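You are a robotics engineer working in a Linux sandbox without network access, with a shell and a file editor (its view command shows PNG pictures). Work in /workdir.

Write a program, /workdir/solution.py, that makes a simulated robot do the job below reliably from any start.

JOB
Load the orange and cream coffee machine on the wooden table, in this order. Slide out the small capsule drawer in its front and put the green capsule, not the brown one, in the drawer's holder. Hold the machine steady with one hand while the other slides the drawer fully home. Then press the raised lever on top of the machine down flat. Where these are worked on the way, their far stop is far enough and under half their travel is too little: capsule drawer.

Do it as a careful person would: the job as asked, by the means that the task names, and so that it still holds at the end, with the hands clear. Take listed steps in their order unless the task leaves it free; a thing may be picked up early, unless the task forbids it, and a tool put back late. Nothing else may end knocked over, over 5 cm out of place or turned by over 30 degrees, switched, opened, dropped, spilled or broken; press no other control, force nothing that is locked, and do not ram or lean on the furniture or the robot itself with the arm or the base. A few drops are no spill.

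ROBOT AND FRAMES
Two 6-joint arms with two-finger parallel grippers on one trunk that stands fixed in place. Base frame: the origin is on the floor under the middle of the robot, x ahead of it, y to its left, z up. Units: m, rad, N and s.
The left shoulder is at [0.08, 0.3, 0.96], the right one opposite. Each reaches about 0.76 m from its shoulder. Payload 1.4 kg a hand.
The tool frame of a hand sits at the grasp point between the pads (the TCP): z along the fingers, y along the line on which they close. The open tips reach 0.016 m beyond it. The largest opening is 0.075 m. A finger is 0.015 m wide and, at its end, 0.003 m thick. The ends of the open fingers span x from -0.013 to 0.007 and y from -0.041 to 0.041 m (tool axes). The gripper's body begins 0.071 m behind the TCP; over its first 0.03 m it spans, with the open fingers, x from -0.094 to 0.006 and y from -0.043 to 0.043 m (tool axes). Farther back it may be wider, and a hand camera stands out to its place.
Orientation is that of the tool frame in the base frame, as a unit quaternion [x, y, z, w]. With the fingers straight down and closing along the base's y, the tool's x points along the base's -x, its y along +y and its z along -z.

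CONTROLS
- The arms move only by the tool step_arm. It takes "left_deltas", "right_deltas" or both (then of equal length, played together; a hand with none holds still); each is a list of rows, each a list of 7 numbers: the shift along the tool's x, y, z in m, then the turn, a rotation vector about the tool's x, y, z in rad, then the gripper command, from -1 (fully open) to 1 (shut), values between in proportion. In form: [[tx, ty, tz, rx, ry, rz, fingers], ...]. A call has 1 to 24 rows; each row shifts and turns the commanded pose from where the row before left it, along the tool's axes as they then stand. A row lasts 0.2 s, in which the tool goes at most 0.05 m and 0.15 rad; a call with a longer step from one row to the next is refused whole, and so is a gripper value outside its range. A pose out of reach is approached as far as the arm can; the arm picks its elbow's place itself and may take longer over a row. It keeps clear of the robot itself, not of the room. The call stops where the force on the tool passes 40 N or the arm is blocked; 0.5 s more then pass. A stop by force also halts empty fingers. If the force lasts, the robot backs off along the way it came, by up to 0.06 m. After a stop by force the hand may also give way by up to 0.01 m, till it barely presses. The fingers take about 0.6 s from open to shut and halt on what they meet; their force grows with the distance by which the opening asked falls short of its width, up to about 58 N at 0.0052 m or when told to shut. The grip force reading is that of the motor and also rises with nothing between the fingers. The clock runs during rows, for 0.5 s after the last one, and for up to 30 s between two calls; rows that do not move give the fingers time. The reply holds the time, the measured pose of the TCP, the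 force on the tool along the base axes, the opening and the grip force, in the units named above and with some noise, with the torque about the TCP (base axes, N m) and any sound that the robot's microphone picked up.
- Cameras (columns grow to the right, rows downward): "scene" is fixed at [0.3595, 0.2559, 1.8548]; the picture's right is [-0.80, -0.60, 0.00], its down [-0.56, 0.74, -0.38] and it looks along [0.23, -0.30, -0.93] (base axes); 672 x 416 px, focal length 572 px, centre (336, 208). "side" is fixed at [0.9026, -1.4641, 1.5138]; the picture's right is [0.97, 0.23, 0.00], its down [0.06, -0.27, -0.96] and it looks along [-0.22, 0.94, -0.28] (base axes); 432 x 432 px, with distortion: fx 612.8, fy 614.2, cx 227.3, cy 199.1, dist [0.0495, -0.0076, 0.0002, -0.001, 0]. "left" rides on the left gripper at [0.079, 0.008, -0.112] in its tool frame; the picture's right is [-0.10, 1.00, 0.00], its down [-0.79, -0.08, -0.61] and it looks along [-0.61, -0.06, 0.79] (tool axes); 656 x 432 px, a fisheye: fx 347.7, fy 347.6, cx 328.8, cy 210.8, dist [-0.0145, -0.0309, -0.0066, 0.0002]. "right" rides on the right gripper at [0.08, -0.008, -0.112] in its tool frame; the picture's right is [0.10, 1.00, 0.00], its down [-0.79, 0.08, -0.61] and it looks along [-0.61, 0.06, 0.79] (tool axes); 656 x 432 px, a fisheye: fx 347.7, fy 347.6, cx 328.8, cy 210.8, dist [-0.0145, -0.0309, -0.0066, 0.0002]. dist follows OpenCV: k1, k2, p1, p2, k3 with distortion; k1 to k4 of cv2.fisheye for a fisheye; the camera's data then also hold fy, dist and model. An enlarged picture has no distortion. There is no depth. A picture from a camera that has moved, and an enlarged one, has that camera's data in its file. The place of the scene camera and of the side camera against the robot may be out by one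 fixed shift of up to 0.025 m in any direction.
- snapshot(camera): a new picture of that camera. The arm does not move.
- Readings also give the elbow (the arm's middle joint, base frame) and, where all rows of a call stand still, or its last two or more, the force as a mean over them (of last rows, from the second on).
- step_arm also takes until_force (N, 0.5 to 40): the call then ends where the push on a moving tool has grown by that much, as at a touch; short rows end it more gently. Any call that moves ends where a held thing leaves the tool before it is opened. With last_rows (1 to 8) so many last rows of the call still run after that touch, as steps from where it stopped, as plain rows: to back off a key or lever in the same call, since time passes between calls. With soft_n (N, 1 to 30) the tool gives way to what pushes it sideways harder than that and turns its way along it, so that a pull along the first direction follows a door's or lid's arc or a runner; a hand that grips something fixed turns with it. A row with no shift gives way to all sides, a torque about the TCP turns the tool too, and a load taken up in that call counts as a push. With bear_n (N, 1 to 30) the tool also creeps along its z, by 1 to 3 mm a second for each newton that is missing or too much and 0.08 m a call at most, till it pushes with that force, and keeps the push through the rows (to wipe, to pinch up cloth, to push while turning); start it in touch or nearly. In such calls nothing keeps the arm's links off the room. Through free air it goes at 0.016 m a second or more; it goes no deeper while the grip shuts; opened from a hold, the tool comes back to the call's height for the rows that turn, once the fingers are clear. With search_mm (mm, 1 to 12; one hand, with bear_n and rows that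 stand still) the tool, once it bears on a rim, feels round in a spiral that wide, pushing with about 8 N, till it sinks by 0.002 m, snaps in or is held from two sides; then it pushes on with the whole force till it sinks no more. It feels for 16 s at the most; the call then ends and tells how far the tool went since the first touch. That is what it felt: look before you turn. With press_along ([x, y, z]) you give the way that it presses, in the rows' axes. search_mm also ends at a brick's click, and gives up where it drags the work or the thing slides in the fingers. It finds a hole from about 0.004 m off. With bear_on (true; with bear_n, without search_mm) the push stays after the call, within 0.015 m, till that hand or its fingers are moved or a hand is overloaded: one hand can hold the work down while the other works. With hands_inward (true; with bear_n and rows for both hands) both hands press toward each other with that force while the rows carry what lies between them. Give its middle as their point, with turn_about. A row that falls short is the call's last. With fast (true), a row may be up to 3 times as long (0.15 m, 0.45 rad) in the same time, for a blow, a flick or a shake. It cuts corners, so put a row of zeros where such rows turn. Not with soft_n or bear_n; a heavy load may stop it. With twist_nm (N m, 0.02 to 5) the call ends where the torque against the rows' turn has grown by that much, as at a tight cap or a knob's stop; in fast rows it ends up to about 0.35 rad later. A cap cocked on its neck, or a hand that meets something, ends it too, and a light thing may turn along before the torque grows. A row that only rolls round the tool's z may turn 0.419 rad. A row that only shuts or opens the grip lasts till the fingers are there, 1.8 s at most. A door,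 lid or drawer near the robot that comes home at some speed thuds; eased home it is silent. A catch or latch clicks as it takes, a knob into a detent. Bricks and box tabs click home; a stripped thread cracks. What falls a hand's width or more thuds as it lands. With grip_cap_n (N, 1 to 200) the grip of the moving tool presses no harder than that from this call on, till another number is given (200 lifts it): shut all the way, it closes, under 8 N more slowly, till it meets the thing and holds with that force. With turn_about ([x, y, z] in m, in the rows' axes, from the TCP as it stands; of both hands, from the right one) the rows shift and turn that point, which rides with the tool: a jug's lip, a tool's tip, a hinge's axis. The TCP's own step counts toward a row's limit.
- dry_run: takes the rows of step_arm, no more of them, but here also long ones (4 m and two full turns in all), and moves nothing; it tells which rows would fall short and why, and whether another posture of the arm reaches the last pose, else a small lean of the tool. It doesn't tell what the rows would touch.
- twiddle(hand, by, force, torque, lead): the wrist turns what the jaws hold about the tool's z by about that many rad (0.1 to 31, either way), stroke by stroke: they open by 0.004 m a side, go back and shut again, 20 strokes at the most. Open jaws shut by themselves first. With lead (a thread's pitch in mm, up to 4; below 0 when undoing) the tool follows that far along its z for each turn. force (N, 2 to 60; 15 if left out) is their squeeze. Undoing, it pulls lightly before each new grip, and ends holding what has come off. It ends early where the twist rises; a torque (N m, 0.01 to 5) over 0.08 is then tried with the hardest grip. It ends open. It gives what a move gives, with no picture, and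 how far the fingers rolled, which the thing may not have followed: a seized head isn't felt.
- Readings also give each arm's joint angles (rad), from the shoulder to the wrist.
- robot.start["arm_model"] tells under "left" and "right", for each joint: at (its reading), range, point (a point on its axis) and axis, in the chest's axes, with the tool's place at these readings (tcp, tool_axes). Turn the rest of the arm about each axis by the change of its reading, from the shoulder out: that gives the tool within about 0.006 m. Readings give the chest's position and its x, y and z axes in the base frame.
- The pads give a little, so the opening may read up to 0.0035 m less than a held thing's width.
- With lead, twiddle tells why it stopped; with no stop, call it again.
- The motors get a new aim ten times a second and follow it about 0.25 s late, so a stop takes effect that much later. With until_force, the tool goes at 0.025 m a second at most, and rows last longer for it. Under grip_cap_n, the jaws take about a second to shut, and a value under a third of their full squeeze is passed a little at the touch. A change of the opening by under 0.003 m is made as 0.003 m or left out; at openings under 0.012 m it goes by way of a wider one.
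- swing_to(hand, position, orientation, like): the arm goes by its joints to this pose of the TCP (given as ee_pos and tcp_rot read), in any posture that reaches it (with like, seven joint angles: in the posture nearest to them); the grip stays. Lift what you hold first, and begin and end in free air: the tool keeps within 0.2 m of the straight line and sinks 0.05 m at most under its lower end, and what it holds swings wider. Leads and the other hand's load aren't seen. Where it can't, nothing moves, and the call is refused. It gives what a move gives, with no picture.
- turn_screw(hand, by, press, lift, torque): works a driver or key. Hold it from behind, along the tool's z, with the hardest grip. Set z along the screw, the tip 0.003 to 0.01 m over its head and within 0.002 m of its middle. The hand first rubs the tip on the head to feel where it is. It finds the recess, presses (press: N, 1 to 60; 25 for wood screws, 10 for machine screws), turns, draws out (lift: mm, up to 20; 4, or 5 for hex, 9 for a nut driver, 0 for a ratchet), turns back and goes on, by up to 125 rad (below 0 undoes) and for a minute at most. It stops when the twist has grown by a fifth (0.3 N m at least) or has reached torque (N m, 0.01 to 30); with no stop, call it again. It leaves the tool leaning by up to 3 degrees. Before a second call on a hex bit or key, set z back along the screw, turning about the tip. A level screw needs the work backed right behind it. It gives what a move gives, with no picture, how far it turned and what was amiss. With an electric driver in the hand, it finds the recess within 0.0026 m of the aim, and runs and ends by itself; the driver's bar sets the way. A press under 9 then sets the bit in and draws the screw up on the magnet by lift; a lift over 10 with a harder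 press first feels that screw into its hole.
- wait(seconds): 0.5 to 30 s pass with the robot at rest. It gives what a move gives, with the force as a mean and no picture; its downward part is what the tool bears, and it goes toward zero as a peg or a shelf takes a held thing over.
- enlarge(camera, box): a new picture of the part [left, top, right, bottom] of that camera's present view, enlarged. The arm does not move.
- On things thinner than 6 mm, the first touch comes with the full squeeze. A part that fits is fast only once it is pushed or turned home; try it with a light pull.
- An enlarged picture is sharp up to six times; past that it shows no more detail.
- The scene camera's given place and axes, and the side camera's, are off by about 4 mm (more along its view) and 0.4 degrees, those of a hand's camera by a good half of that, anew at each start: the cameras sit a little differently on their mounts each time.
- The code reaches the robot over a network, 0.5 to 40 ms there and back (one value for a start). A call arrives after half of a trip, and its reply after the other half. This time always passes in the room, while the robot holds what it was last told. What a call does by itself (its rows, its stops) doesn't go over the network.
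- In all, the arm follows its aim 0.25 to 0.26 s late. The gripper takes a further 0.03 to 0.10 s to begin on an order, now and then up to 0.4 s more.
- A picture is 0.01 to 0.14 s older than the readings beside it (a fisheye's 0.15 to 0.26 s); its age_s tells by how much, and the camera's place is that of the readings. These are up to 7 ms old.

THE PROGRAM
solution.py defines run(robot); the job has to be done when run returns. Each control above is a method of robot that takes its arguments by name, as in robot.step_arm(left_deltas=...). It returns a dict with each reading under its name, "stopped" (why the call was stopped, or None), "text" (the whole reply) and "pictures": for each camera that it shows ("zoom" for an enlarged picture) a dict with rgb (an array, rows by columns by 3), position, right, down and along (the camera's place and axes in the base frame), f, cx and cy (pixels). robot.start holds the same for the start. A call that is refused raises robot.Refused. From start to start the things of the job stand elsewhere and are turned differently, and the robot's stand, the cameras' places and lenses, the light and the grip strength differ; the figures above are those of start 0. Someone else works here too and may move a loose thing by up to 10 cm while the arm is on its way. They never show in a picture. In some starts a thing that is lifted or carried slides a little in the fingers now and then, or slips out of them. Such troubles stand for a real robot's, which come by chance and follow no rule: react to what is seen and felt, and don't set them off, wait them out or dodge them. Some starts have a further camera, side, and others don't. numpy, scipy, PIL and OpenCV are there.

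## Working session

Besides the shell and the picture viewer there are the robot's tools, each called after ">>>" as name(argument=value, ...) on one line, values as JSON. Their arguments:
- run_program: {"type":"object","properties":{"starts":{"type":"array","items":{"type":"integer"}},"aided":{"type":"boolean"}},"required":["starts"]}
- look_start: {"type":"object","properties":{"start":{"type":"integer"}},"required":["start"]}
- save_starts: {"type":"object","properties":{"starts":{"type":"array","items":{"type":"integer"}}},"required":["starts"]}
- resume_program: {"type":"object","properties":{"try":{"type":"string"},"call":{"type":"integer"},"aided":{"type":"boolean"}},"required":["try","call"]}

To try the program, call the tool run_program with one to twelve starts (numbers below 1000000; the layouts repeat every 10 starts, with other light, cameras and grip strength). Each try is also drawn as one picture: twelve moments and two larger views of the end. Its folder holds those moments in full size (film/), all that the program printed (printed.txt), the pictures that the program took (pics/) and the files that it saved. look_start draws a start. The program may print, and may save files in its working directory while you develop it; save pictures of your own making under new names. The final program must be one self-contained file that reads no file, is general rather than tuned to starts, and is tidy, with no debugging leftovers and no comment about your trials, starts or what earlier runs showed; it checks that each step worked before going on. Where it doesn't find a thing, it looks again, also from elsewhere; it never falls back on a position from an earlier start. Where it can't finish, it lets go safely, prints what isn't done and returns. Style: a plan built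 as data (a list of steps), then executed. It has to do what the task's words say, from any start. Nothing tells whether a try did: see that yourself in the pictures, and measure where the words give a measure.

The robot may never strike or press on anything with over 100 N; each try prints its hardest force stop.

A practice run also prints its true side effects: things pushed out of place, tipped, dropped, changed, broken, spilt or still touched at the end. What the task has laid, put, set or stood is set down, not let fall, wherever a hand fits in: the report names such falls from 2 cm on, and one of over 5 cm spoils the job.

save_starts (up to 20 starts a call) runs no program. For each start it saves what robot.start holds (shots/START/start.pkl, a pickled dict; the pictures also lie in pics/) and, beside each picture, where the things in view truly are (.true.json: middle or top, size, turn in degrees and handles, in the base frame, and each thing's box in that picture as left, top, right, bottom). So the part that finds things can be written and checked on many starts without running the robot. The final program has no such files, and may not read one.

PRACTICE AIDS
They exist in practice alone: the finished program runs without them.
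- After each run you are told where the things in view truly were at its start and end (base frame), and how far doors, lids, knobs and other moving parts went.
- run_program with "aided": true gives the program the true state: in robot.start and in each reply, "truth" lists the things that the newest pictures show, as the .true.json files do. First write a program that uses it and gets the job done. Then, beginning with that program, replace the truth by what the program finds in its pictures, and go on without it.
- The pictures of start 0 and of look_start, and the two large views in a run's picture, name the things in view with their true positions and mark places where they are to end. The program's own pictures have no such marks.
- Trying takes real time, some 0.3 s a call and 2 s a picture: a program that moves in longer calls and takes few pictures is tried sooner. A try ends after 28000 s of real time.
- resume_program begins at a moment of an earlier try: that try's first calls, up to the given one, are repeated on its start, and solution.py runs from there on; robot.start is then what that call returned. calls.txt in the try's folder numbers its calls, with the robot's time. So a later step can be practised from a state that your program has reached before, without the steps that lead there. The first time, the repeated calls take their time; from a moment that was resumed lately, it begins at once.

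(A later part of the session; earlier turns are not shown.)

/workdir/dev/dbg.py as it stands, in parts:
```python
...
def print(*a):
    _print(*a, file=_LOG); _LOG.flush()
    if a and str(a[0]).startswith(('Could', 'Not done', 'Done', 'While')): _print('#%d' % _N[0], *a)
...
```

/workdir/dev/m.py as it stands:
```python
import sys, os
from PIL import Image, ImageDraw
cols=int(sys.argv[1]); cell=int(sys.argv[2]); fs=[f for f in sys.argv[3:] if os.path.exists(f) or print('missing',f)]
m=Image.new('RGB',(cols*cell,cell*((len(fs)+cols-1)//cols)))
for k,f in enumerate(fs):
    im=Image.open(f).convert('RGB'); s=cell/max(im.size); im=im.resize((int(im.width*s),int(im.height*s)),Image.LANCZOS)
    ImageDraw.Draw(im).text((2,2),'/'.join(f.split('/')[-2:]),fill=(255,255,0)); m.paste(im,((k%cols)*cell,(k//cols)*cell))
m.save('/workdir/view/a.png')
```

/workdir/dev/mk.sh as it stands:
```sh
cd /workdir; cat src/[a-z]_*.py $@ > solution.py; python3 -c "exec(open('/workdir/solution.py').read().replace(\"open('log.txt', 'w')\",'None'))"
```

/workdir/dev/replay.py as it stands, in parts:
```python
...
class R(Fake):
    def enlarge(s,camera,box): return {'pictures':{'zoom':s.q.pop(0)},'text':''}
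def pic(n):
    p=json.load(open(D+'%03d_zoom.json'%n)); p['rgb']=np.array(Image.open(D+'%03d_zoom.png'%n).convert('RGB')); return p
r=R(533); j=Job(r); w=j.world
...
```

```bash
cd /workdir && sh dev/mk.sh && awk 'length>120' solution.py && diff final_v1.py solution.py; cp solution.py final_v2.py; rm -rf src_v6; cp -r src src_v6
```

```text
203c203
<              ("cream", "none", PALE, 1), ("foil", "none", PALE, 1)]
---
>              ("cream", "none", PALE, 1), ("foil", "none", PALE, 1), ("steel", "none", PALE, 1)]
550a551
> FAINT = 0.16         # an expected edge with less contrast than this counts against a guess
672c673
<             return contrast(view, edges, np.zeros((1, 2)), 1.2).sum()
---
>             return contrast(view, edges, np.zeros((1, 2)), 1.2).sum() - FAINT * view.free[view.index(edges.pixel)].sum()
925a927
> SEATING_SLANTS = rad([0, 5, 10])         # a flatter hand reaches farther
1020,1021c1022,1023
<     def seating(self, arm, in_hand):
<         """(rating, tool pose) of the best way to stand the held capsule in the holder."""
---
>     def seating(self, arm, in_hand, slants=SEATING_SLANTS):
>         """(rating, tool pose) of the best way to stand the held capsule in the holder, at one of these slants."""
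1028,1029c1030,1031
<         for swing in rad(np.arange(-50, 51, 10)):
<             tool = pose(self.seat()[:3, 3], (self.world.heading + swing) * UP) @ level
---
>         for slant, swing in itertools.product(slants, rad(np.arange(-50, 51, 10))):
>             tool = pose(self.seat()[:3, 3], (self.world.heading + swing) * UP) @ pose(turn=(0, -slant, 0)) @ level
1031c1033
<             options.append((rating - 0.2 * abs(swing), tool))
---
>             options.append((rating - 0.2 * abs(swing) - 2 * slant, tool))
1040c1042
<                 self.seatable[key] = self.seating(grasp.arm, in_hand)[0]
---
>                 self.seatable[key] = self.seating(grasp.arm, in_hand, slants=[0.0])[0]
1164c1166
<         self.overview(SLIDES)
---
>         self.look_at_drawer()
1217a1220,1226
>     def look_at_drawer(self):
>         """See from above how far the drawer is out, and from the front too if that is far from expected."""
>         expected = self.world.value[SLIDE]
>         self.overview(SLIDES)
>         if abs(self.world.value[SLIDE] - expected) > 0.01:
>             self.survey(self.worker, SLIDES)
> 
1262c1271
<         self.overview(SLIDES)
---
>         self.look_at_drawer()
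1284c1293
<         self.overview(SLIDES)
---
>         self.look_at_drawer()
1413c1422
<         require(rating > 0, "the capsule has slid too far in the fingers")
---
>         require(rating > 0, "the holder can't be reached with the capsule as it sits in the fingers")
```

>>> run_program(starts=[700,711,722,733,744,755,766,777,788,799])

```text
start 700: the program ran to its end; ended at 235 s after 148 calls; force stops 0; side effects: none; picture: runs/038_start700/film.png
truly, at the start (base frame, m): capsule drawer middle [0.576, 0.042, 0.924], slid to 0.0 (shut 0.0, open 0.072); coffee capsule middle [0.506, -0.181, 0.764], turned -28.0 degrees; capsule holder top [0.599, 0.037, 0.924], turned -103.0 degrees; capsule coffee machine middle [0.687, 0.017, 0.871], turned -103.0 degrees; piercing lever middle [0.66, 0.023, 1.079], turned to 54.3 degrees (shut 0.0, open 55.0); crumb of crust middle [0.428, 0.244, 0.753], turned -46.0 degrees; crumb of crust middle [0.405, 0.228, 0.751], turned 22.0 degrees; crumb of crust middle [0.45, 0.224, 0.752], turned -113.0 degrees; crumb of crust middle [0.475, 0.24, 0.752], turned 180.0 degrees; coffee capsule middle [0.5, -0.24, 0.764], turned -180.0 degrees; napkin middle [0.477, 0.387, 0.751], its own corners [[0.62, 0.525, 0.751], [0.36, 0.532, 0.753], [0.345, 0.266, 0.751], [0.605, 0.259, 0.752]], 100% lying open; short coffee button middle [0.606, 0.075, 0.995], slid to -0.0 (shut 0.0, open 0.002); mandarin middle [0.708, 0.27, 0.779], turned 180.0 degrees; fruit bowl middle [0.75, 0.27, 0.779], turned -180.0 degrees; long coffee button middle [0.588, -0.001, 0.995], slid to -0.0 (shut 0.0, open 0.002); mandarin middle [0.763, 0.242, 0.778], turned 180.0 degrees
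truly, at the end (base frame, m): capsule drawer middle [0.575, 0.041, 0.924], slid to 0.0 (shut 0.0, open 0.072); coffee capsule middle [0.597, 0.037, 0.939], turned 21.0 degrees; capsule holder top [0.598, 0.036, 0.924], turned -103.0 degrees; capsule coffee machine middle [0.687, 0.016, 0.871], turned -103.0 degrees; piercing lever middle [0.621, 0.031, 1.003], turned to 0.5 degrees (shut 0.0, open 55.0); napkin middle [0.477, 0.387, 0.751], its own corners [[0.62, 0.525, 0.751], [0.36, 0.532, 0.753], [0.345, 0.266, 0.751], [0.605, 0.259, 0.752]], 100% lying open; crumb of crust middle [0.428, 0.244, 0.753], turned -46.0 degrees; crumb of crust middle [0.405, 0.228, 0.751], turned 22.0 degrees; coffee capsule middle [0.5, -0.24, 0.764], turned -180.0 degrees; short coffee button middle [0.605, 0.074, 0.995], slid to -0.0 (shut 0.0, open 0.002)
truly, parts that move: capsule drawer slides from 0 (shut) to 72 (open) mm: 0 at the start, 0 to 68.3 on the way, 0 at the end; piercing lever turns from 0 (shut) to 55 (open) degrees: 54.3 at the start, 0.5 to 54.4 on the way, 0.5 at the end; short coffee button slides from 0 (shut) to 2 (open) mm: -0 at the start, -0 to -0 on the way, -0 at the end; long coffee button slides from 0 (shut) to 2 (open) mm: -0 at the start, -0 to -0 on the way, -0 at the end
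Done: the capsule is in, the drawer is home and the lever is flat.

start 711: the program ran to its end; ended at 234 s after 148 calls; force stops 0; side effects: none; picture: runs/038_start711/film.png
truly, at the start (base frame, m): capsule drawer middle [0.56, -0.018, 0.924], slid to 0.0001 (shut 0.0, open 0.072); coffee capsule middle [0.419, -0.075, 0.764], turned -150.0 degrees; capsule holder top [0.582, -0.009, 0.924], turned -69.0 degrees; capsule coffee machine middle [0.667, 0.023, 0.871], turned -69.0 degrees; piercing lever middle [0.641, 0.013, 1.079], turned to 54.3 degrees (shut 0.0, open 55.0); coffee capsule middle [0.4, -0.24, 0.764], turned -180.0 degrees; crumb of crust middle [0.375, 0.24, 0.752], turned 180.0 degrees; crumb of crust middle [0.328, 0.244, 0.753], turned -46.0 degrees; crumb of crust middle [0.35, 0.224, 0.752], turned -113.0 degrees; napkin middle [0.377, 0.387, 0.751], its own corners [[0.52, 0.525, 0.751], [0.26, 0.532, 0.753], [0.245, 0.266, 0.751], [0.505, 0.259, 0.752]], 100% lying open; crumb of crust middle [0.305, 0.228, 0.751], turned 22.0 degrees; mandarin middle [0.608, 0.27, 0.779], turned 180.0 degrees; fruit bowl middle [0.65, 0.27, 0.779], turned -180.0 degrees; mandarin middle [0.663, 0.242, 0.778], turned 180.0 degrees; mandarin middle [0.672, 0.299, 0.779], turned -179.0 degrees; baguette middle [0.65, 0.48, 0.776], turned 180.0 degrees
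truly, at the end (base frame, m): capsule drawer middle [0.56, -0.018, 0.924], slid to 0.0 (shut 0.0, open 0.072); coffee capsule middle [0.578, -0.012, 0.939], turned -164.0 degrees; capsule holder top [0.582, -0.01, 0.924], turned -69.0 degrees; capsule coffee machine middle [0.667, 0.023, 0.871], turned -69.0 degrees; piercing lever middle [0.604, -0.001, 1.003], turned to 0.7 degrees (shut 0.0, open 55.0); napkin middle [0.377, 0.387, 0.751], its own corners [[0.52, 0.525, 0.751], [0.26, 0.532, 0.753], [0.245, 0.266, 0.751], [0.505, 0.259, 0.752]], 100% lying open; crumb of crust middle [0.328, 0.244, 0.753], turned -46.0 degrees; crumb of crust middle [0.375, 0.24, 0.752], turned 180.0 degrees; crumb of crust middle [0.305, 0.228, 0.751], turned 22.0 degrees; crumb of crust middle [0.35, 0.224, 0.752], turned -113.0 degrees; coffee capsule middle [0.4, -0.24, 0.764], turned -180.0 degrees; mandarin middle [0.608, 0.27, 0.779], turned 180.0 degrees; baguette middle [0.65, 0.48, 0.776], turned 180.0 degrees; fruit bowl middle [0.65, 0.27, 0.779], turned -180.0 degrees; mandarin middle [0.672, 0.299, 0.779], turned -179.0 degrees; mandarin middle [0.663, 0.242, 0.778], turned 180.0 degrees
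truly, parts that move: capsule drawer slides from 0 (shut) to 72 (open) mm: 0.1 at the start, 0 to 69.6 on the way, 0 at the end; piercing lever turns from 0 (shut) to 55 (open) degrees: 54.3 at the start, 0.7 to 54.4 on the way, 0.7 at the end; long coffee button slides from 0 (shut) to 2 (open) mm: -0 at the start, -0 to -0 on the way, -0 at the end; short coffee button slides from 0 (shut) to 2 (open) mm: -0 at the start, -0 to -0 on the way, -0 at the end; radio tuning knob turns from 0 (shut) to 270 (open) degrees: 0 at the start, 0 to 0 on the way, 0 at the end; radio volume knob turns from 0 (shut) to 270 (open) degrees: 0 at the start, 0 to 0 on the way, 0 at the end
Done: the capsule is in, the drawer is home and the lever is flat.

start 722: the program ran to its end; ended at 262 s after 174 calls; force stops 0; side effects: none; picture: runs/038_start722/film.png
truly, at the start (base frame, m): capsule drawer middle [0.488, 0.03, 0.924], slid to 0.0001 (shut 0.0, open 0.072); coffee capsule middle [0.355, -0.065, 0.764], turned -158.0 degrees; capsule holder top [0.511, 0.03, 0.924], turned -90.0 degrees; capsule coffee machine middle [0.602, 0.03, 0.871], turned -90.0 degrees; piercing lever middle [0.575, 0.03, 1.079], turned to 54.4 degrees (shut 0.0, open 55.0); coffee capsule middle [0.35, -0.24, 0.764], turned -180.0 degrees; crumb of crust middle [0.325, 0.24, 0.752], turned 180.0 degrees; napkin middle [0.327, 0.387, 0.751], its own corners [[0.47, 0.525, 0.751], [0.21, 0.532, 0.753], [0.195, 0.266, 0.751], [0.455, 0.259, 0.752]], 100% lying open; crumb of crust middle [0.3, 0.224, 0.752], turned -113.0 degrees; crumb of crust middle [0.278, 0.244, 0.753], turned -46.0 degrees; mandarin middle [0.558, 0.27, 0.779], turned 180.0 degrees; crumb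 of crust middle [0.255, 0.228, 0.751], turned 22.0 degrees; fruit bowl middle [0.6, 0.27, 0.779], turned -180.0 degrees; mandarin middle [0.613, 0.242, 0.778], turned 180.0 degrees; mandarin middle [0.622, 0.299, 0.779], turned -179.0 degrees; short coffee button middle [0.51, 0.069, 0.995], slid to -0.0 (shut 0.0, open 0.002)
truly, at the end (base frame, m): capsule drawer middle [0.487, 0.035, 0.924], slid to 0.0 (shut 0.0, open 0.072); coffee capsule middle [0.506, 0.034, 0.939], turned 149.0 degrees; capsule holder top [0.511, 0.035, 0.924], turned -91.0 degrees; capsule coffee machine middle [0.601, 0.033, 0.871], turned -91.0 degrees; piercing lever middle [0.534, 0.034, 1.002], turned to 0.1 degrees (shut 0.0, open 55.0); napkin middle [0.327, 0.387, 0.751], its own corners [[0.47, 0.525, 0.751], [0.21, 0.532, 0.753], [0.195, 0.266, 0.751], [0.455, 0.259, 0.752]], 100% lying open; coffee capsule middle [0.35, -0.24, 0.764], turned -180.0 degrees; crumb of crust middle [0.278, 0.244, 0.753], turned -46.0 degrees; crumb of crust middle [0.325, 0.24, 0.752], turned 180.0 degrees; crumb of crust middle [0.3, 0.224, 0.752], turned -113.0 degrees; crumb of crust middle [0.255, 0.228, 0.751], turned 22.0 degrees; mandarin middle [0.558, 0.27, 0.779], turned 180.0 degrees; short coffee button middle [0.51, 0.074, 0.995], slid to -0.0 (shut 0.0, open 0.002); baguette middle [0.6, 0.48, 0.776], turned 180.0 degrees; fruit bowl middle [0.6, 0.27, 0.779], turned -180.0 degrees; mandarin middle [0.622, 0.299, 0.779], turned -179.0 degrees
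truly, parts that move: capsule drawer slides from 0 (shut) to 72 (open) mm: 0.1 at the start, 0 to 72 on the way, 0 at the end; piercing lever turns from 0 (shut) to 55 (open) degrees: 54.4 at the start, 0.1 to 54.4 on the way, 0.1 at the end; short coffee button slides from 0 (shut) to 2 (open) mm: -0 at the start, -0 to -0 on the way, -0 at the end; long coffee button slides from 0 (shut) to 2 (open) mm: -0 at the start, -0 to -0 on the way, -0 at the end
Could not press the lever flat: the left arm stopped in row 6 (left hand): the held thing left the tool; the commanded pose is now the measured one.
Done: the capsule is in, the drawer is home and the lever is flat.

start 733: the program ran to its end; ended at 247 s after 152 calls; force stops 0; side effects: none; picture: runs/038_start733/film.png
truly, at the start (base frame, m): capsule drawer middle [0.59, -0.011, 0.924], slid to 0.0001 (shut 0.0, open 0.072); coffee capsule middle [0.447, 0.048, 0.764], turned -90.0 degrees; capsule holder top [0.613, -0.013, 0.924], turned -95.0 degrees; capsule coffee machine middle [0.704, -0.021, 0.871], turned -95.0 degrees; piercing lever middle [0.676, -0.019, 1.079], turned to 54.3 degrees (shut 0.0, open 55.0); coffee capsule middle [0.396, -0.028, 0.764], turned 135.0 degrees; long coffee button middle [0.608, -0.052, 0.995], slid to -0.0 (shut 0.0, open 0.002); tea towel middle [0.572, -0.573, 1.037], its own corners [[0.661, -0.478, 0.911], [0.473, -0.657, 0.913], [0.491, -0.667, 0.918], [0.67, -0.483, 0.921]], 6% lying open; short coffee button middle [0.615, 0.026, 0.995], slid to -0.0 (shut 0.0, open 0.002); capsule coffee machine plug middle [0.807, -0.31, 0.771], turned 134.0 degrees
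truly, at the end (base frame, m): capsule drawer middle [0.59, -0.011, 0.924], slid to 0.0 (shut 0.0, open 0.072); coffee capsule middle [0.609, -0.015, 0.939], turned -64.0 degrees; capsule holder top [0.613, -0.013, 0.924], turned -95.0 degrees; capsule coffee machine middle [0.703, -0.021, 0.871], turned -95.0 degrees; piercing lever middle [0.636, -0.015, 1.003], turned to 0.4 degrees (shut 0.0, open 55.0); tea towel middle [0.572, -0.573, 1.037], its own corners [[0.661, -0.478, 0.911], [0.473, -0.657, 0.913], [0.491, -0.667, 0.918], [0.67, -0.483, 0.921]], 6% lying open; coffee capsule middle [0.396, -0.028, 0.764], turned 135.0 degrees
truly, parts that move: capsule drawer slides from 0 (shut) to 72 (open) mm: 0.1 at the start, 0 to 72 on the way, 0 at the end; piercing lever turns from 0 (shut) to 55 (open) degrees: 54.3 at the start, 0.4 to 54.4 on the way, 0.4 at the end; long coffee button slides from 0 (shut) to 2 (open) mm: -0 at the start, -0 to -0 on the way, -0 at the end; short coffee button slides from 0 (shut) to 2 (open) mm: -0 at the start, -0 to -0 on the way, -0 at the end; radio tuning knob turns from 0 (shut) to 270 (open) degrees: 0 at the start, 0 to 0 on the way, 0 at the end
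Done: the capsule is in, the drawer is home and the lever is flat.

start 744: the program ran to its end; ended at 224 s after 149 calls; force stops 0; side effects: none; picture: runs/038_start744/film.png
truly, at the start (base frame, m): capsule drawer middle [0.521, -0.111, 0.924], slid to 0.0001 (shut 0.0, open 0.072); coffee capsule middle [0.397, -0.132, 0.764], turned -99.0 degrees; capsule holder top [0.539, -0.097, 0.924], turned -52.0 degrees; capsule coffee machine middle [0.611, -0.041, 0.871], turned -52.0 degrees; piercing lever middle [0.589, -0.058, 1.079], turned to 54.3 degrees (shut 0.0, open 55.0); coffee capsule middle [0.4, -0.24, 0.764], turned -180.0 degrees; crumb of crust middle [0.375, 0.24, 0.752], turned 180.0 degrees; crumb of crust middle [0.328, 0.244, 0.753], turned -46.0 degrees; crumb of crust middle [0.35, 0.224, 0.752], turned -113.0 degrees; napkin middle [0.377, 0.387, 0.751], its own corners [[0.52, 0.525, 0.751], [0.26, 0.532, 0.753], [0.245, 0.266, 0.751], [0.505, 0.259, 0.752]], 100% lying open; crumb of crust middle [0.305, 0.228, 0.751], turned 22.0 degrees; mandarin middle [0.608, 0.27, 0.779], turned 180.0 degrees; long coffee button middle [0.562, -0.128, 0.995], slid to -0.0 (shut 0.0, open 0.002); fruit bowl middle [0.65, 0.27, 0.779], turned -180.0 degrees; short coffee button middle [0.514, -0.067, 0.995], slid to -0.0 (shut 0.0, open 0.002); mandarin middle [0.663, 0.242, 0.778], turned 180.0 degrees
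truly, at the end (base frame, m): capsule drawer middle [0.52, -0.111, 0.924], slid to 0.0 (shut 0.0, open 0.072); coffee capsule middle [0.537, -0.1, 0.939], turned -26.0 degrees; capsule holder top [0.539, -0.096, 0.924], turned -52.0 degrees; capsule coffee machine middle [0.61, -0.04, 0.871], turned -52.0 degrees; piercing lever middle [0.557, -0.082, 1.002], turned to -0.0 degrees (shut 0.0, open 55.0); napkin middle [0.377, 0.387, 0.751], its own corners [[0.52, 0.525, 0.751], [0.26, 0.532, 0.753], [0.245, 0.266, 0.751], [0.505, 0.259, 0.752]], 100% lying open; coffee capsule middle [0.4, -0.24, 0.764], turned -180.0 degrees; crumb of crust middle [0.328, 0.244, 0.753], turned -46.0 degrees; crumb of crust middle [0.305, 0.228, 0.751], turned 22.0 degrees; crumb of crust middle [0.375, 0.24, 0.752], turned 180.0 degrees; crumb of crust middle [0.35, 0.224, 0.752], turned -113.0 degrees; long coffee button middle [0.561, -0.128, 0.995], slid to -0.0 (shut 0.0, open 0.002); short coffee button middle [0.513, -0.067, 0.995], slid to -0.0 (shut 0.0, open 0.002); mandarin middle [0.608, 0.27, 0.779], turned 180.0 degrees; baguette middle [0.65, 0.48, 0.776], turned 180.0 degrees; fruit bowl middle [0.65, 0.27, 0.779], turned -180.0 degrees
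truly, parts that move: capsule drawer slides from 0 (shut) to 72 (open) mm: 0.1 at the start, 0 to 69 on the way, 0 at the end; piercing lever turns from 0 (shut) to 55 (open) degrees: 54.3 at the start, -0 to 54.4 on the way, -0 at the end; long coffee button slides from 0 (shut) to 2 (open) mm: -0 at the start, -0 to -0 on the way, -0 at the end; short coffee button slides from 0 (shut) to 2 (open) mm: -0 at the start, -0 to -0 on the way, -0 at the end
Done: the capsule is in, the drawer is home and the lever is flat.

start 755: the program ran to its end; ended at 236 s after 153 calls; force stops 0; side effects: none; picture: runs/038_start755/film.png
truly, at the start (base frame, m): capsule drawer middle [0.537, 0.102, 0.924], slid to 0.0001 (shut 0.0, open 0.072); coffee capsule middle [0.385, -0.022, 0.764], turned -61.0 degrees; capsule holder top [0.56, 0.105, 0.924], turned -83.0 degrees; capsule coffee machine middle [0.65, 0.116, 0.871], turned -83.0 degrees; piercing lever middle [0.623, 0.113, 1.079], turned to 54.4 degrees (shut 0.0, open 55.0); crumb of crust middle [0.375, 0.34, 0.752], turned 180.0 degrees; crumb of crust middle [0.35, 0.324, 0.752], turned -113.0 degrees; crumb of crust middle [0.328, 0.344, 0.753], turned -46.0 degrees; crumb of crust middle [0.305, 0.328, 0.751], turned 22.0 degrees; coffee capsule middle [0.4, -0.14, 0.764], turned -180.0 degrees; napkin middle [0.377, 0.487, 0.751], its own corners [[0.52, 0.625, 0.751], [0.26, 0.632, 0.753], [0.245, 0.366, 0.751], [0.505, 0.359, 0.752]], 100% lying open; short coffee button middle [0.553, 0.143, 0.995], slid to -0.0 (shut 0.0, open 0.002); mandarin middle [0.608, 0.37, 0.779], turned 180.0 degrees; fruit bowl middle [0.65, 0.37, 0.779], turned -180.0 degrees; mandarin middle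 [0.663, 0.342, 0.778], turned 180.0 degrees; long coffee button middle [0.563, 0.066, 0.995], slid to -0.0 (shut 0.0, open 0.002)
truly, at the end (base frame, m): capsule drawer middle [0.537, 0.102, 0.924], slid to 0.0 (shut 0.0, open 0.072); coffee capsule middle [0.557, 0.105, 0.939], turned 7.0 degrees; capsule holder top [0.56, 0.105, 0.924], turned -83.0 degrees; capsule coffee machine middle [0.65, 0.116, 0.871], turned -83.0 degrees; piercing lever middle [0.583, 0.108, 1.003], turned to 0.7 degrees (shut 0.0, open 55.0); crumb of crust middle [0.328, 0.344, 0.753], turned -46.0 degrees; crumb of crust middle [0.305, 0.328, 0.751], turned 22.0 degrees; crumb of crust middle [0.35, 0.324, 0.752], turned -113.0 degrees; crumb of crust middle [0.375, 0.34, 0.752], turned 180.0 degrees; napkin middle [0.377, 0.487, 0.751], its own corners [[0.52, 0.625, 0.751], [0.26, 0.632, 0.753], [0.245, 0.366, 0.751], [0.505, 0.359, 0.752]], 100% lying open; short coffee button middle [0.553, 0.143, 0.995], slid to -0.0 (shut 0.0, open 0.002); coffee capsule middle [0.4, -0.14, 0.764], turned -180.0 degrees; mandarin middle [0.608, 0.37, 0.779], turned 180.0 degrees; long coffee button middle [0.563, 0.066, 0.995], slid to -0.0 (shut 0.0, open 0.002); fruit bowl middle [0.65, 0.37, 0.779], turned -180.0 degrees; mandarin middle [0.663, 0.342, 0.778], turned 180.0 degrees
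truly, parts that move: capsule drawer slides from 0 (shut) to 72 (open) mm: 0.1 at the start, 0 to 69.6 on the way, 0 at the end; piercing lever turns from 0 (shut) to 55 (open) degrees: 54.4 at the start, 0.7 to 54.5 on the way, 0.7 at the end; short coffee button slides from 0 (shut) to 2 (open) mm: -0 at the start, -0 to -0 on the way, -0 at the end; long coffee button slides from 0 (shut) to 2 (open) mm: -0 at the start, -0 to -0 on the way, -0 at the end
Done: the capsule is in, the drawer is home and the lever is flat.

start 766: the program ran to its end; ended at 231 s after 151 calls; force stops 0; side effects: none; picture: runs/038_start766/film.png
truly, at the start (base frame, m): capsule drawer middle [0.528, -0.011, 0.924], slid to 0.0001 (shut 0.0, open 0.072); coffee capsule middle [0.459, -0.163, 0.764], turned -139.0 degrees; capsule holder top [0.551, -0.003, 0.924], turned -72.0 degrees; capsule coffee machine middle [0.637, 0.025, 0.871], turned -72.0 degrees; piercing lever middle [0.611, 0.016, 1.079], turned to 54.3 degrees (shut 0.0, open 55.0); coffee capsule middle [0.45, -0.24, 0.764], turned -180.0 degrees; crumb of crust middle [0.378, 0.244, 0.753], turned -46.0 degrees; crumb of crust middle [0.425, 0.24, 0.752], turned 180.0 degrees; crumb of crust middle [0.4, 0.224, 0.752], turned -113.0 degrees; crumb of crust middle [0.355, 0.228, 0.751], turned 22.0 degrees; napkin middle [0.427, 0.387, 0.751], its own corners [[0.57, 0.525, 0.751], [0.31, 0.532, 0.753], [0.295, 0.266, 0.751], [0.555, 0.259, 0.752]], 100% lying open; mandarin middle [0.658, 0.27, 0.779], turned 180.0 degrees; short coffee button middle [0.537, 0.033, 0.995], slid to -0.0 (shut 0.0, open 0.002); long coffee button middle [0.561, -0.041, 0.995], slid to -0.0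 (shut 0.0, open 0.002); fruit bowl middle [0.7, 0.27, 0.779], turned -180.0 degrees; mandarin middle [0.713, 0.242, 0.778], turned 180.0 degrees
truly, at the end (base frame, m): capsule drawer middle [0.528, -0.011, 0.924], slid to 0.0 (shut 0.0, open 0.072); coffee capsule middle [0.549, -0.007, 0.939], turned -171.0 degrees; capsule holder top [0.551, -0.004, 0.924], turned -72.0 degrees; capsule coffee machine middle [0.637, 0.024, 0.871], turned -72.0 degrees; piercing lever middle [0.573, 0.003, 1.002], turned to -0.0 degrees (shut 0.0, open 55.0); napkin middle [0.427, 0.387, 0.751], its own corners [[0.57, 0.525, 0.751], [0.31, 0.532, 0.753], [0.295, 0.266, 0.751], [0.555, 0.259, 0.752]], 100% lying open; crumb of crust middle [0.378, 0.244, 0.753], turned -46.0 degrees; crumb of crust middle [0.355, 0.228, 0.751], turned 22.0 degrees; coffee capsule middle [0.45, -0.24, 0.764], turned -180.0 degrees; crumb of crust middle [0.4, 0.224, 0.752], turned -113.0 degrees; crumb of crust middle [0.425, 0.24, 0.752], turned 180.0 degrees; long coffee button middle [0.561, -0.041, 0.995], slid to -0.0 (shut 0.0, open 0.002); short coffee button middle [0.537, 0.033, 0.995], slid to -0.0 (shut 0.0, open 0.002); mandarin middle [0.658, 0.27, 0.779], turned 180.0 degrees
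truly, parts that move: capsule drawer slides from 0 (shut) to 72 (open) mm: 0.1 at the start, 0 to 71.7 on the way, 0 at the end; piercing lever turns from 0 (shut) to 55 (open) degrees: 54.3 at the start, -0 to 54.4 on the way, -0 at the end; short coffee button slides from 0 (shut) to 2 (open) mm: -0 at the start, -0 to -0 on the way, -0 at the end; long coffee button slides from 0 (shut) to 2 (open) mm: -0 at the start, -0 to -0 on the way, -0 at the end
Done: the capsule is in, the drawer is home and the lever is flat.

start 777: the program ran to its end; ended at 244 s after 157 calls; force stops 0; side effects: none; picture: runs/038_start777/film.png
truly, at the start (base frame, m): capsule drawer middle [0.506, 0.04, 0.924], slid to 0.0 (shut 0.0, open 0.072); coffee capsule middle [0.381, -0.09, 0.764], turned -112.0 degrees; capsule holder top [0.528, 0.032, 0.924], turned -109.0 degrees; capsule coffee machine middle [0.614, 0.003, 0.871], turned -109.0 degrees; piercing lever middle [0.588, 0.012, 1.079], turned to 54.3 degrees (shut 0.0, open 55.0); coffee capsule middle [0.4, -0.24, 0.764], turned -180.0 degrees; crumb of crust middle [0.375, 0.24, 0.752], turned 180.0 degrees; napkin middle [0.377, 0.387, 0.751], its own corners [[0.52, 0.525, 0.751], [0.26, 0.532, 0.753], [0.245, 0.266, 0.751], [0.505, 0.259, 0.752]], 100% lying open; crumb of crust middle [0.328, 0.244, 0.753], turned -46.0 degrees; crumb of crust middle [0.35, 0.224, 0.752], turned -113.0 degrees; crumb of crust middle [0.305, 0.228, 0.751], turned 22.0 degrees; mandarin middle [0.608, 0.27, 0.779], turned 180.0 degrees; fruit bowl middle [0.65, 0.27, 0.779], turned -180.0 degrees; mandarin middle [0.663, 0.242, 0.778], turned 180.0 degrees; mandarin middle [0.672, 0.299, 0.779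], turned -179.0 degrees; short coffee button middle [0.539, 0.07, 0.995], slid to -0.0 (shut 0.0, open 0.002)
truly, at the end (base frame, m): capsule drawer middle [0.506, 0.04, 0.924], slid to 0.0 (shut 0.0, open 0.072); coffee capsule middle [0.525, 0.035, 0.939], turned -81.0 degrees; capsule holder top [0.528, 0.033, 0.924], turned -109.0 degrees; capsule coffee machine middle [0.614, 0.004, 0.871], turned -109.0 degrees; piercing lever middle [0.55, 0.025, 1.004], turned to 0.8 degrees (shut 0.0, open 55.0); napkin middle [0.377, 0.387, 0.751], its own corners [[0.52, 0.525, 0.751], [0.26, 0.532, 0.753], [0.245, 0.266, 0.751], [0.505, 0.259, 0.752]], 100% lying open; coffee capsule middle [0.4, -0.24, 0.764], turned -180.0 degrees; crumb of crust middle [0.328, 0.244, 0.753], turned -46.0 degrees; crumb of crust middle [0.375, 0.24, 0.752], turned 180.0 degrees; crumb of crust middle [0.305, 0.228, 0.751], turned 22.0 degrees; crumb of crust middle [0.35, 0.224, 0.752], turned -113.0 degrees; mandarin middle [0.608, 0.27, 0.779], turned 180.0 degrees; short coffee button middle [0.539, 0.07, 0.995], slid to -0.0 (shut 0.0, open 0.002); baguette middle [0.65, 0.48, 0.776], turned 180.0 degrees; long coffee button middle [0.514, -0.004, 0.995], slid to -0.0 (shut 0.0, open 0.002); fruit bowl middle [0.65, 0.27, 0.779], turned -180.0 degrees
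truly, parts that move: capsule drawer slides from 0 (shut) to 72 (open) mm: 0 at the start, 0 to 68.6 on the way, 0 at the end; piercing lever turns from 0 (shut) to 55 (open) degrees: 54.3 at the start, 0.8 to 54.4 on the way, 0.8 at the end; short coffee button slides from 0 (shut) to 2 (open) mm: -0 at the start, -0 to -0 on the way, -0 at the end; long coffee button slides from 0 (shut) to 2 (open) mm: -0 at the start, -0 to -0 on the way, -0 at the end
Done: the capsule is in, the drawer is home and the lever is flat.

start 788: the program ran to its end; ended at 240 s after 153 calls; force stops 0; side effects: none; picture: runs/038_start788/film.png
truly, at the start (base frame, m): capsule drawer middle [0.552, -0.026, 0.924], slid to 0.0001 (shut 0.0, open 0.072); coffee capsule middle [0.404, -0.208, 0.764], turned 95.0 degrees; capsule holder top [0.572, -0.039, 0.924], turned -124.0 degrees; capsule coffee machine middle [0.647, -0.09, 0.871], turned -124.0 degrees; piercing lever middle [0.624, -0.075, 1.079], turned to 54.3 degrees (shut 0.0, open 55.0); coffee capsule middle [0.4, -0.29, 0.764], turned -180.0 degrees; napkin middle [0.377, 0.337, 0.751], its own corners [[0.52, 0.475, 0.751], [0.26, 0.482, 0.753], [0.245, 0.216, 0.751], [0.505, 0.209, 0.752]], 100% lying open; crumb of crust middle [0.375, 0.19, 0.752], turned 180.0 degrees; crumb of crust middle [0.328, 0.194, 0.753], turned -46.0 degrees; crumb of crust middle [0.35, 0.174, 0.752], turned -113.0 degrees; crumb of crust middle [0.305, 0.178, 0.751], turned 22.0 degrees; mandarin middle [0.608, 0.22, 0.779], turned 180.0 degrees; fruit bowl middle [0.65, 0.22, 0.779], turned -180.0 degrees; mandarin middle [0.672, 0.249, 0.779], turned -179.0 degrees; long coffee button middle [0.548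, -0.07, 0.995], slid to -0.0 (shut 0.0, open 0.002); baguette middle [0.65, 0.43, 0.776], turned 180.0 degrees
truly, at the end (base frame, m): capsule drawer middle [0.553, -0.025, 0.924], slid to 0.0 (shut 0.0, open 0.072); coffee capsule middle [0.57, -0.035, 0.939], turned 115.0 degrees; capsule holder top [0.572, -0.039, 0.924], turned -124.0 degrees; capsule coffee machine middle [0.647, -0.09, 0.871], turned -124.0 degrees; piercing lever middle [0.591, -0.052, 1.002], turned to 0.0 degrees (shut 0.0, open 55.0); napkin middle [0.377, 0.337, 0.751], its own corners [[0.52, 0.475, 0.751], [0.26, 0.482, 0.753], [0.245, 0.216, 0.751], [0.505, 0.209, 0.752]], 100% lying open; coffee capsule middle [0.4, -0.29, 0.764], turned -180.0 degrees; crumb of crust middle [0.328, 0.194, 0.753], turned -46.0 degrees; crumb of crust middle [0.375, 0.19, 0.752], turned 180.0 degrees; crumb of crust middle [0.305, 0.178, 0.751], turned 22.0 degrees; crumb of crust middle [0.35, 0.174, 0.752], turned -113.0 degrees; long coffee button middle [0.548, -0.07, 0.995], slid to -0.0 (shut 0.0, open 0.002); mandarin middle [0.608, 0.22, 0.779], turned 180.0 degrees; baguette middle [0.65, 0.43, 0.776], turned 180.0 degrees; fruit bowl middle [0.65, 0.22, 0.779], turned -180.0 degrees; mandarin middle [0.672, 0.249, 0.779], turned -179.0 degrees
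truly, parts that move: capsule drawer slides from 0 (shut) to 72 (open) mm: 0.1 at the start, 0 to 69 on the way, 0 at the end; piercing lever turns from 0 (shut) to 55 (open) degrees: 54.3 at the start, 0 to 54.4 on the way, 0 at the end; long coffee button slides from 0 (shut) to 2 (open) mm: -0 at the start, -0 to -0 on the way, -0 at the end; short coffee button slides from 0 (shut) to 2 (open) mm: -0 at the start, -0 to -0 on the way, -0 at the end
Done: the capsule is in, the drawer is home and the lever is flat.

start 799: the program ran to its end; ended at 247 s after 152 calls; force stops 0; side effects: none; picture: runs/038_start799/film.png
truly, at the start (base frame, m): capsule drawer middle [0.517, 0.012, 0.924], slid to 0.0001 (shut 0.0, open 0.072); coffee capsule middle [0.385, -0.064, 0.764], turned -62.0 degrees; capsule holder top [0.54, 0.006, 0.924], turned -105.0 degrees; capsule coffee machine middle [0.627, -0.018, 0.871], turned -105.0 degrees; piercing lever middle [0.6, -0.01, 1.079], turned to 54.3 degrees (shut 0.0, open 55.0); coffee capsule middle [0.4, -0.24, 0.764], turned -180.0 degrees; crumb of crust middle [0.375, 0.24, 0.752], turned 180.0 degrees; crumb of crust middle [0.328, 0.244, 0.753], turned -46.0 degrees; crumb of crust middle [0.35, 0.224, 0.752], turned -113.0 degrees; napkin middle [0.377, 0.387, 0.751], its own corners [[0.52, 0.525, 0.751], [0.26, 0.532, 0.753], [0.245, 0.266, 0.751], [0.505, 0.259, 0.752]], 100% lying open; crumb of crust middle [0.305, 0.228, 0.751], turned 22.0 degrees; mandarin middle [0.608, 0.27, 0.779], turned 180.0 degrees; fruit bowl middle [0.65, 0.27, 0.779], turned -180.0 degrees; mandarin middle [0.663, 0.242, 0.778], turned 180.0 degrees; mandarin middle [0.672, 0.299, 0.779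], turned -179.0 degrees; short coffee button middle [0.548, 0.044, 0.995], slid to -0.0 (shut 0.0, open 0.002)
truly, at the end (base frame, m): capsule drawer middle [0.517, 0.012, 0.924], slid to -0.0 (shut 0.0, open 0.072); coffee capsule middle [0.537, 0.009, 0.939], turned -130.0 degrees; capsule holder top [0.54, 0.006, 0.924], turned -105.0 degrees; capsule coffee machine middle [0.627, -0.018, 0.871], turned -105.0 degrees; piercing lever middle [0.562, 0.0, 1.003], turned to 0.2 degrees (shut 0.0, open 55.0); napkin middle [0.377, 0.387, 0.751], its own corners [[0.52, 0.525, 0.751], [0.26, 0.532, 0.753], [0.245, 0.266, 0.751], [0.505, 0.259, 0.752]], 100% lying open; coffee capsule middle [0.4, -0.24, 0.764], turned -180.0 degrees; crumb of crust middle [0.328, 0.244, 0.753], turned -46.0 degrees; crumb of crust middle [0.305, 0.228, 0.751], turned 22.0 degrees; crumb of crust middle [0.375, 0.24, 0.752], turned 180.0 degrees; crumb of crust middle [0.35, 0.224, 0.752], turned -113.0 degrees; mandarin middle [0.608, 0.27, 0.779], turned 180.0 degrees; baguette middle [0.65, 0.48, 0.776], turned 180.0 degrees; long coffee button middle [0.528, -0.031, 0.995], slid to -0.0 (shut 0.0, open 0.002); short coffee button middle [0.548, 0.044, 0.995], slid to -0.0 (shut 0.0, open 0.002); fruit bowl middle [0.65, 0.27, 0.779], turned -180.0 degrees
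truly, parts that move: capsule drawer slides from 0 (shut) to 72 (open) mm: 0.1 at the start, 0 to 69.5 on the way, -0 at the end; piercing lever turns from 0 (shut) to 55 (open) degrees: 54.3 at the start, 0.2 to 54.4 on the way, 0.2 at the end; short coffee button slides from 0 (shut) to 2 (open) mm: -0 at the start, -0 to -0 on the way, -0 at the end; long coffee button slides from 0 (shut) to 2 (open) mm: -0 at the start, -0 to -0 on the way, -0 at the end
Done: the capsule is in, the drawer is home and the lever is flat.
```

```bash
cd /workdir && sed -n '118,174p' runs/038_start722/calls.txt | cut -c1-110 | tr '\n' ';'; echo; P=runs/038_start722/pics; ls $P/*zoom.png | sed 's/.*\///;s/_zoom.png//' | tr '\n' ' '; ls runs/038_start722/film; python3 dev/m.py 4 330 $(ls $P/*zoom.png | tail -14 | head -12); grep -A75 "> grip_knob" runs/037_start612/log.txt | grep -v "fit n" | cut -c1-170 | tail -62
```

```text
118 171.9 s step_arm;119 174.0 s step_arm;120 174.9 s step_arm;121 176.4 s step_arm;122 177.9 s step_arm;123 179.4 s step_arm;124 180.9 s step_arm;125 182.9 s step_arm;126 184.8 s step_arm;127 186.7 s step_arm;128 188.6 s step_arm;129 190.9 s step_arm;130 193.2 s step_arm;131 195.6 s step_arm;132 198.3 s step_arm;133 201.0 s step_arm;134 203.7 s step_arm;135 206.2 s step_arm;136 208.9 s step_arm;137 209.9 s step_arm;138 211.4 s step_arm;139 212.6 s step_arm;140 213.5 s step_arm;141 216.9 s step_arm;142 216.9 s enlarge;143 217.2 s enlarge;144 218.2 s enlarge;145 218.4 s enlarge;146 222.0 s step_arm;147 222.0 s enlarge;148 223.7 s step_arm;149 223.7 s enlarge;150 225.0 s step_arm;151 225.0 s enlarge;152 226.5 s step_arm;153 227.6 s step_arm;154 228.7 s step_arm;155 231.2 s step_arm;156 232.1 s step_arm;157 233.6 s step_arm;158 235.2 s step_arm;159 236.7 s step_arm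;160 238.2 s step_arm;161 239.7 s step_arm;162 241.6 s step_arm;163 243.6 s step_arm;164 245.5 s step_arm;165 247.2 s step_arm;166 248.7 s step_arm;167 249.8 s step_arm;168 251.1 s step_arm;169 252.2 s step_arm;170 255.6 s step_arm;171 255.6 s enlarge;172 259.1 s step_arm;173 259.1 s enlarge;174 262.5 s step_arm;
001 002 006 008 013 016 024 026 036 041 051 052 054 057 060 063 065 072 073 076 077 081 082 094 095 099 104 106 114 116 135 136 138 140 142 171 172 174 175 177 179 181 204 206 00_0s.png
01_19s.png
02_37s.png
03_53s.png
04_71s.png
05_88s.png
06_113s.png
07_136s.png
08_163s.png
09_196s.png
10_229s.png
11_262s.png
> grip_knob
> overview 
> clear_hands
  #121 pic scene
> survey left 
  #122 t183.7 l n13  uvz [240.8  -0.8 261.9] F(uvz) [ 1.1 -2.1 -0.1] w 0.0745  
  #123 pic left
  #124 t185.9 l n7  uvz [143.4  -3.4 396.2] F(uvz) [0.7 0.6 1.6] w 0.0745  
  #125 pic left
  #126 t187.2 l n3  uvz [105.1   4.9 375.8] F(uvz) [ 3.9 -3.1 -0.8] w 0.0745  
  #127 pic left
  #128 t188.8 l n4  uvz [ 72.7  -1.5 384.1] F(uvz) [ 4.9 -3.  -3. ] w 0.0745  
  #129 t189.7 l n2  uvz [ 71.8   1.9 388.1] F(uvz) [ 2.  -2.1  0.7] w 0.0745  
  #130 t190.7 l n2  uvz [ 71.4  -0.6 386.5] F(uvz) [ 1.2 -1.1 -0.6] w 0.0745  
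     settled [ 0.7  0.6 -0.9]
  #131 t192.8 l n2 {'grip_cap_n': 35} uvz [ 71.2   0.6 384.7] F(uvz) [ 0.3 -0.3  0.7] w 0.0416  
  #132 t193.8 l n2 {'grip_cap_n': 35} uvz [ 71.2   0.6 384.7] F(uvz) [0.2 0.1 1.6] w 0.0416  
  #133 t195.3 l n5  uvz [ 72.6   3.1 384.1] F(uvz) [-4.3  2.8  5. ] w 0.0416   err [ 6  9 14 70  5  5]
  #134 t196.9 l n5  uvz [ 73.4   3.8 384.9] F(uvz) [-3.7  1.8  2.4] w 0.0416   err [ 4 11 15 90  6 10]
  #135 t198.4 l n5  uvz [ 73.6   3.9 384.3] F(uvz) [-4.   1.5  2.9] w 0.0416   err [ 3 13 19 85  6  5]
  #136 t200.0 l n5  uvz [ 73.6   3.9 383.9] F(uvz) [-1.2 -1.4  1.9] w 0.0416   err [ 3 13 20 89  7  7]
  #137 t201.9 l n7  uvz [ 73.1   2.9 383.5] F(uvz) [-1.1  0.7  1.8] w 0.0416   err [ 5 13 20 91  7  7]
  #138 t203.9 l n7  uvz [ 74.    3.7 382.6] F(uvz) [-5.2  3.8  4.4] w 0.0416   err [ 2 15 17 90  7  4]
  #139 t205.8 l n7  uvz [ 74.9   2.8 381.8] F(uvz) [ 1.  -0.6  1.9] w 0.0416   err [  3  17   9 106   7   7]
  #140 t207.8 l n7  uvz [ 75.8   3.2 382.4] F(uvz) [ 1.2 -1.2  1.5] w 0.0416   err [  2  17  11 109   5   8]
  #141 t210.1 l n9  uvz [ 76.7   3.9 381.3] F(uvz) [-2.1  1.1  5.6] w 0.0416   err [ 0 16 21 84  4 -1]
  #142 t212.5 l n9  uvz [ 79.9   1.6 377.2] F(uvz) [ 2.1 -1.2  0.7] w 0.0416   err [ 2 26  4 83  5 -5]
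  #143 t214.8 l n9  uvz [ 84.1   2.3 375. ] F(uvz) [ 2.2 -0.6  1.9] w 0.0416   err [ -1  24  11  74  -2 -10]
  #144 t217.2 l n9  uvz [ 90.5   1.8 368.5] F(uvz) [0.6 0.3 4.2] w 0.0416   err [ -4  28   4  63 -10 -23]
  #145 t219.6 l n9  uvz [ 99.4   2.3 358.7] F(uvz) [2.3 0.3 4. ] w 0.0416   err [ -8  27  -1  54 -16 -34]
  #146 t221.9 l n9  uvz [110.    2.3 345.7] F(uvz) [ 7.1 -4.1  1.2] w 0.0416   err [ -8  25  -7  51 -15 -37]
  #147 t224.1 l n8  uvz [119.6   2.3 331.3] F(uvz) [ 3.  -1.5  0.1] w 0.0416   err [ -4  18  -4  52 -12 -40]
  #148 t225.8 l n6  uvz [126.5   4.5 322.5] F(uvz) [ 1.8 -3.6  0.3] w 0.0416   err [ -2  13   3  76 -13 -21]
  #149 t227.6 l n6  uvz [129.3   4.7 317.6] F(uvz) [ 0.1 -2.1 -0.5] w 0.0416   err [  0  12  14  83 -14  -8]
  #150 t229.1 l n5  uvz [131.5   3.2 310.1] F(uvz) [ 1.  -2.  -0.1] w 0.0416   err [ 4 13  9 81 -9 -9]
  #151 t230.7 l n5  uvz [133.6   3.6 305.2] F(uvz) [ 0.9 -1.7  0. ] w 0.0416   err [  2  15   7  93 -16  -4]
  #152 t232.2 l n5  uvz [135.8   3.4 299.6] F(uvz) [-0.1  0.5  0. ] w 0.0416   err [  2  17   3  95 -14  -2]
  #153 t233.8 l n5  uvz [138.5   4.4 293.4] F(uvz) [-0.4 -0.5  1. ] w 0.0416   err [ -3  19  -5 103 -19   0]
  #154 t235.3 l n5  uvz [138.3   3.4 289.9] F(uvz) [ 1.6 -1.8  0.1] w 0.0416   err [  0  19   3 100 -20   2]
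  #155 t236.9 l n5  uvz [140.4   3.3 282.9] F(uvz) [ 1.2 -0.4  0.1] w 0.0416   err [  0  16   0  92 -15  -3]
  #156 t238.4 l n5  uvz [141.5   3.1 276.4] F(uvz) [-0.6  0.5  0.3] w 0.0416   err [  0  21  -7 101 -16   1]
  #157 t240.0 l n5  uvz [143.1   3.6 268.6] F(uvz) [ 0.8 -0.1  0.3] w 0.0416   err [ -2  21 -12 103 -16   5]
  #158 t241.6 l n5  uvz [144.2   4.  256.8] F(uvz) [ 0.8 -2.4  0.7] w 0.0416   err [ -2  14 -14  98 -11   0]
  #159 t243.1 l n5  uvz [144.2   4.  251.7] F(uvz) [ 1.1 -1.4  0.5] w 0.0416  ['heard: click'] err [ -5  26 -14  98 -16   7]
  #160 t244.7 l n5  uvz [143.7   3.7 250.8] F(uvz) [-1.  3.  4.] w 0.0416   err [ -5  26   1  82 -17   7]
  #161 t245.8 l n3  uvz [143.8   4.1 251.4] F(uvz) [0.4 0.3 1.2] w 0.0416  
  #162 t247.2 l n3  uvz [144.1   3.8 250.6] F(uvz) [-0.6  0.7  1.2] w 0.0749  
  #163 t248.3 l n3  uvz [184.4   1.5 277. ] F(uvz) [ 0.4 -0.4 -0.5] w 0.0749  
> overview 
> clear_hands
  #164 t251.8 l n14  uvz [ 301.5 -353.7  250.5] F(uvz) [ 1.1  1.6 -0.7] w 0.0749  
  #165 pic scene C=[0.508,0.03,0.939]/0 lev=0.2
> survey left 
  #166 t255.4 l n13  uvz [244.6  -1.2 255.9] F(uvz) [ 1.7 -4.4 -0.5] w 0.0749  
  #167 pic left
> clear_hands
  #168 t259.1 l n13  uvz [ 301.1 -350.1  247.9] F(uvz) [ 1.   0.6 -3.2] w 0.0749  
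Done: the capsule is in, the drawer is home and the lever is flat.
belief [ 0.601  0.027  0.753  3.133 -0.     0.006  0.001  0.008 -0.     0.     0.009  0.006  0.018  0.012 -0.015  0.005  0.025 -0.05   0.016 -0.005  0.003 -0.006  0.039  
```

View /workdir/view/a.png

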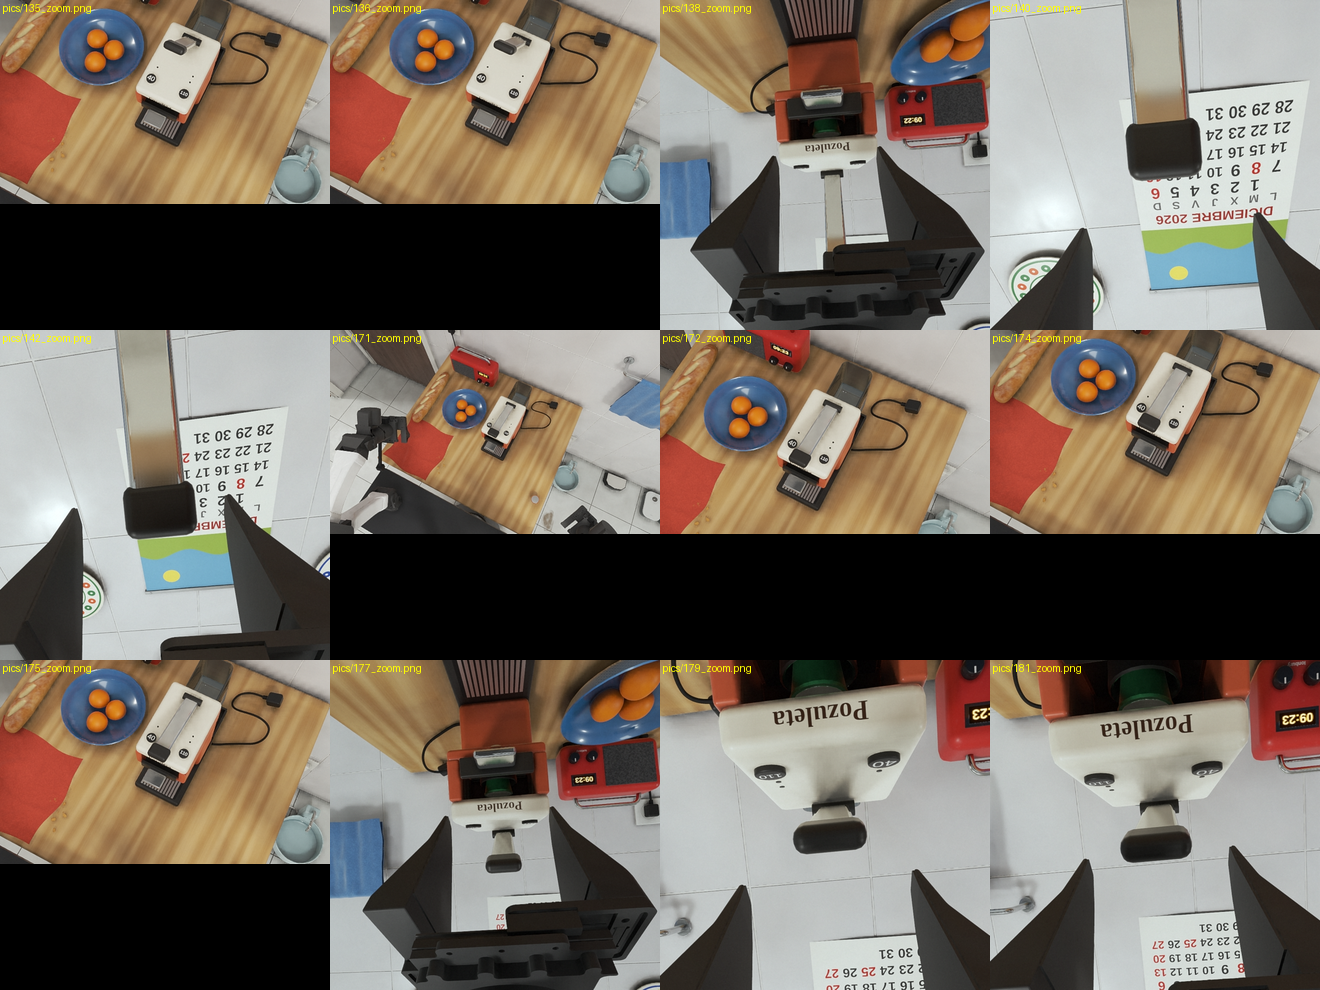

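```bash
cd /workdir && cat > solution.py <<'E'
from PIL import Image
def run(robot):
    s = robot.start
    print({k: s[k] for k in s if k.startswith('left_') and 'joint' not in k and 'elbow' not in k})
    Image.fromarray(robot.enlarge(camera='left', box=[170, 40, 490, 360])['pictures']['zoom']['rgb']).save('hand.png')
E
```

```text
(no output)
```

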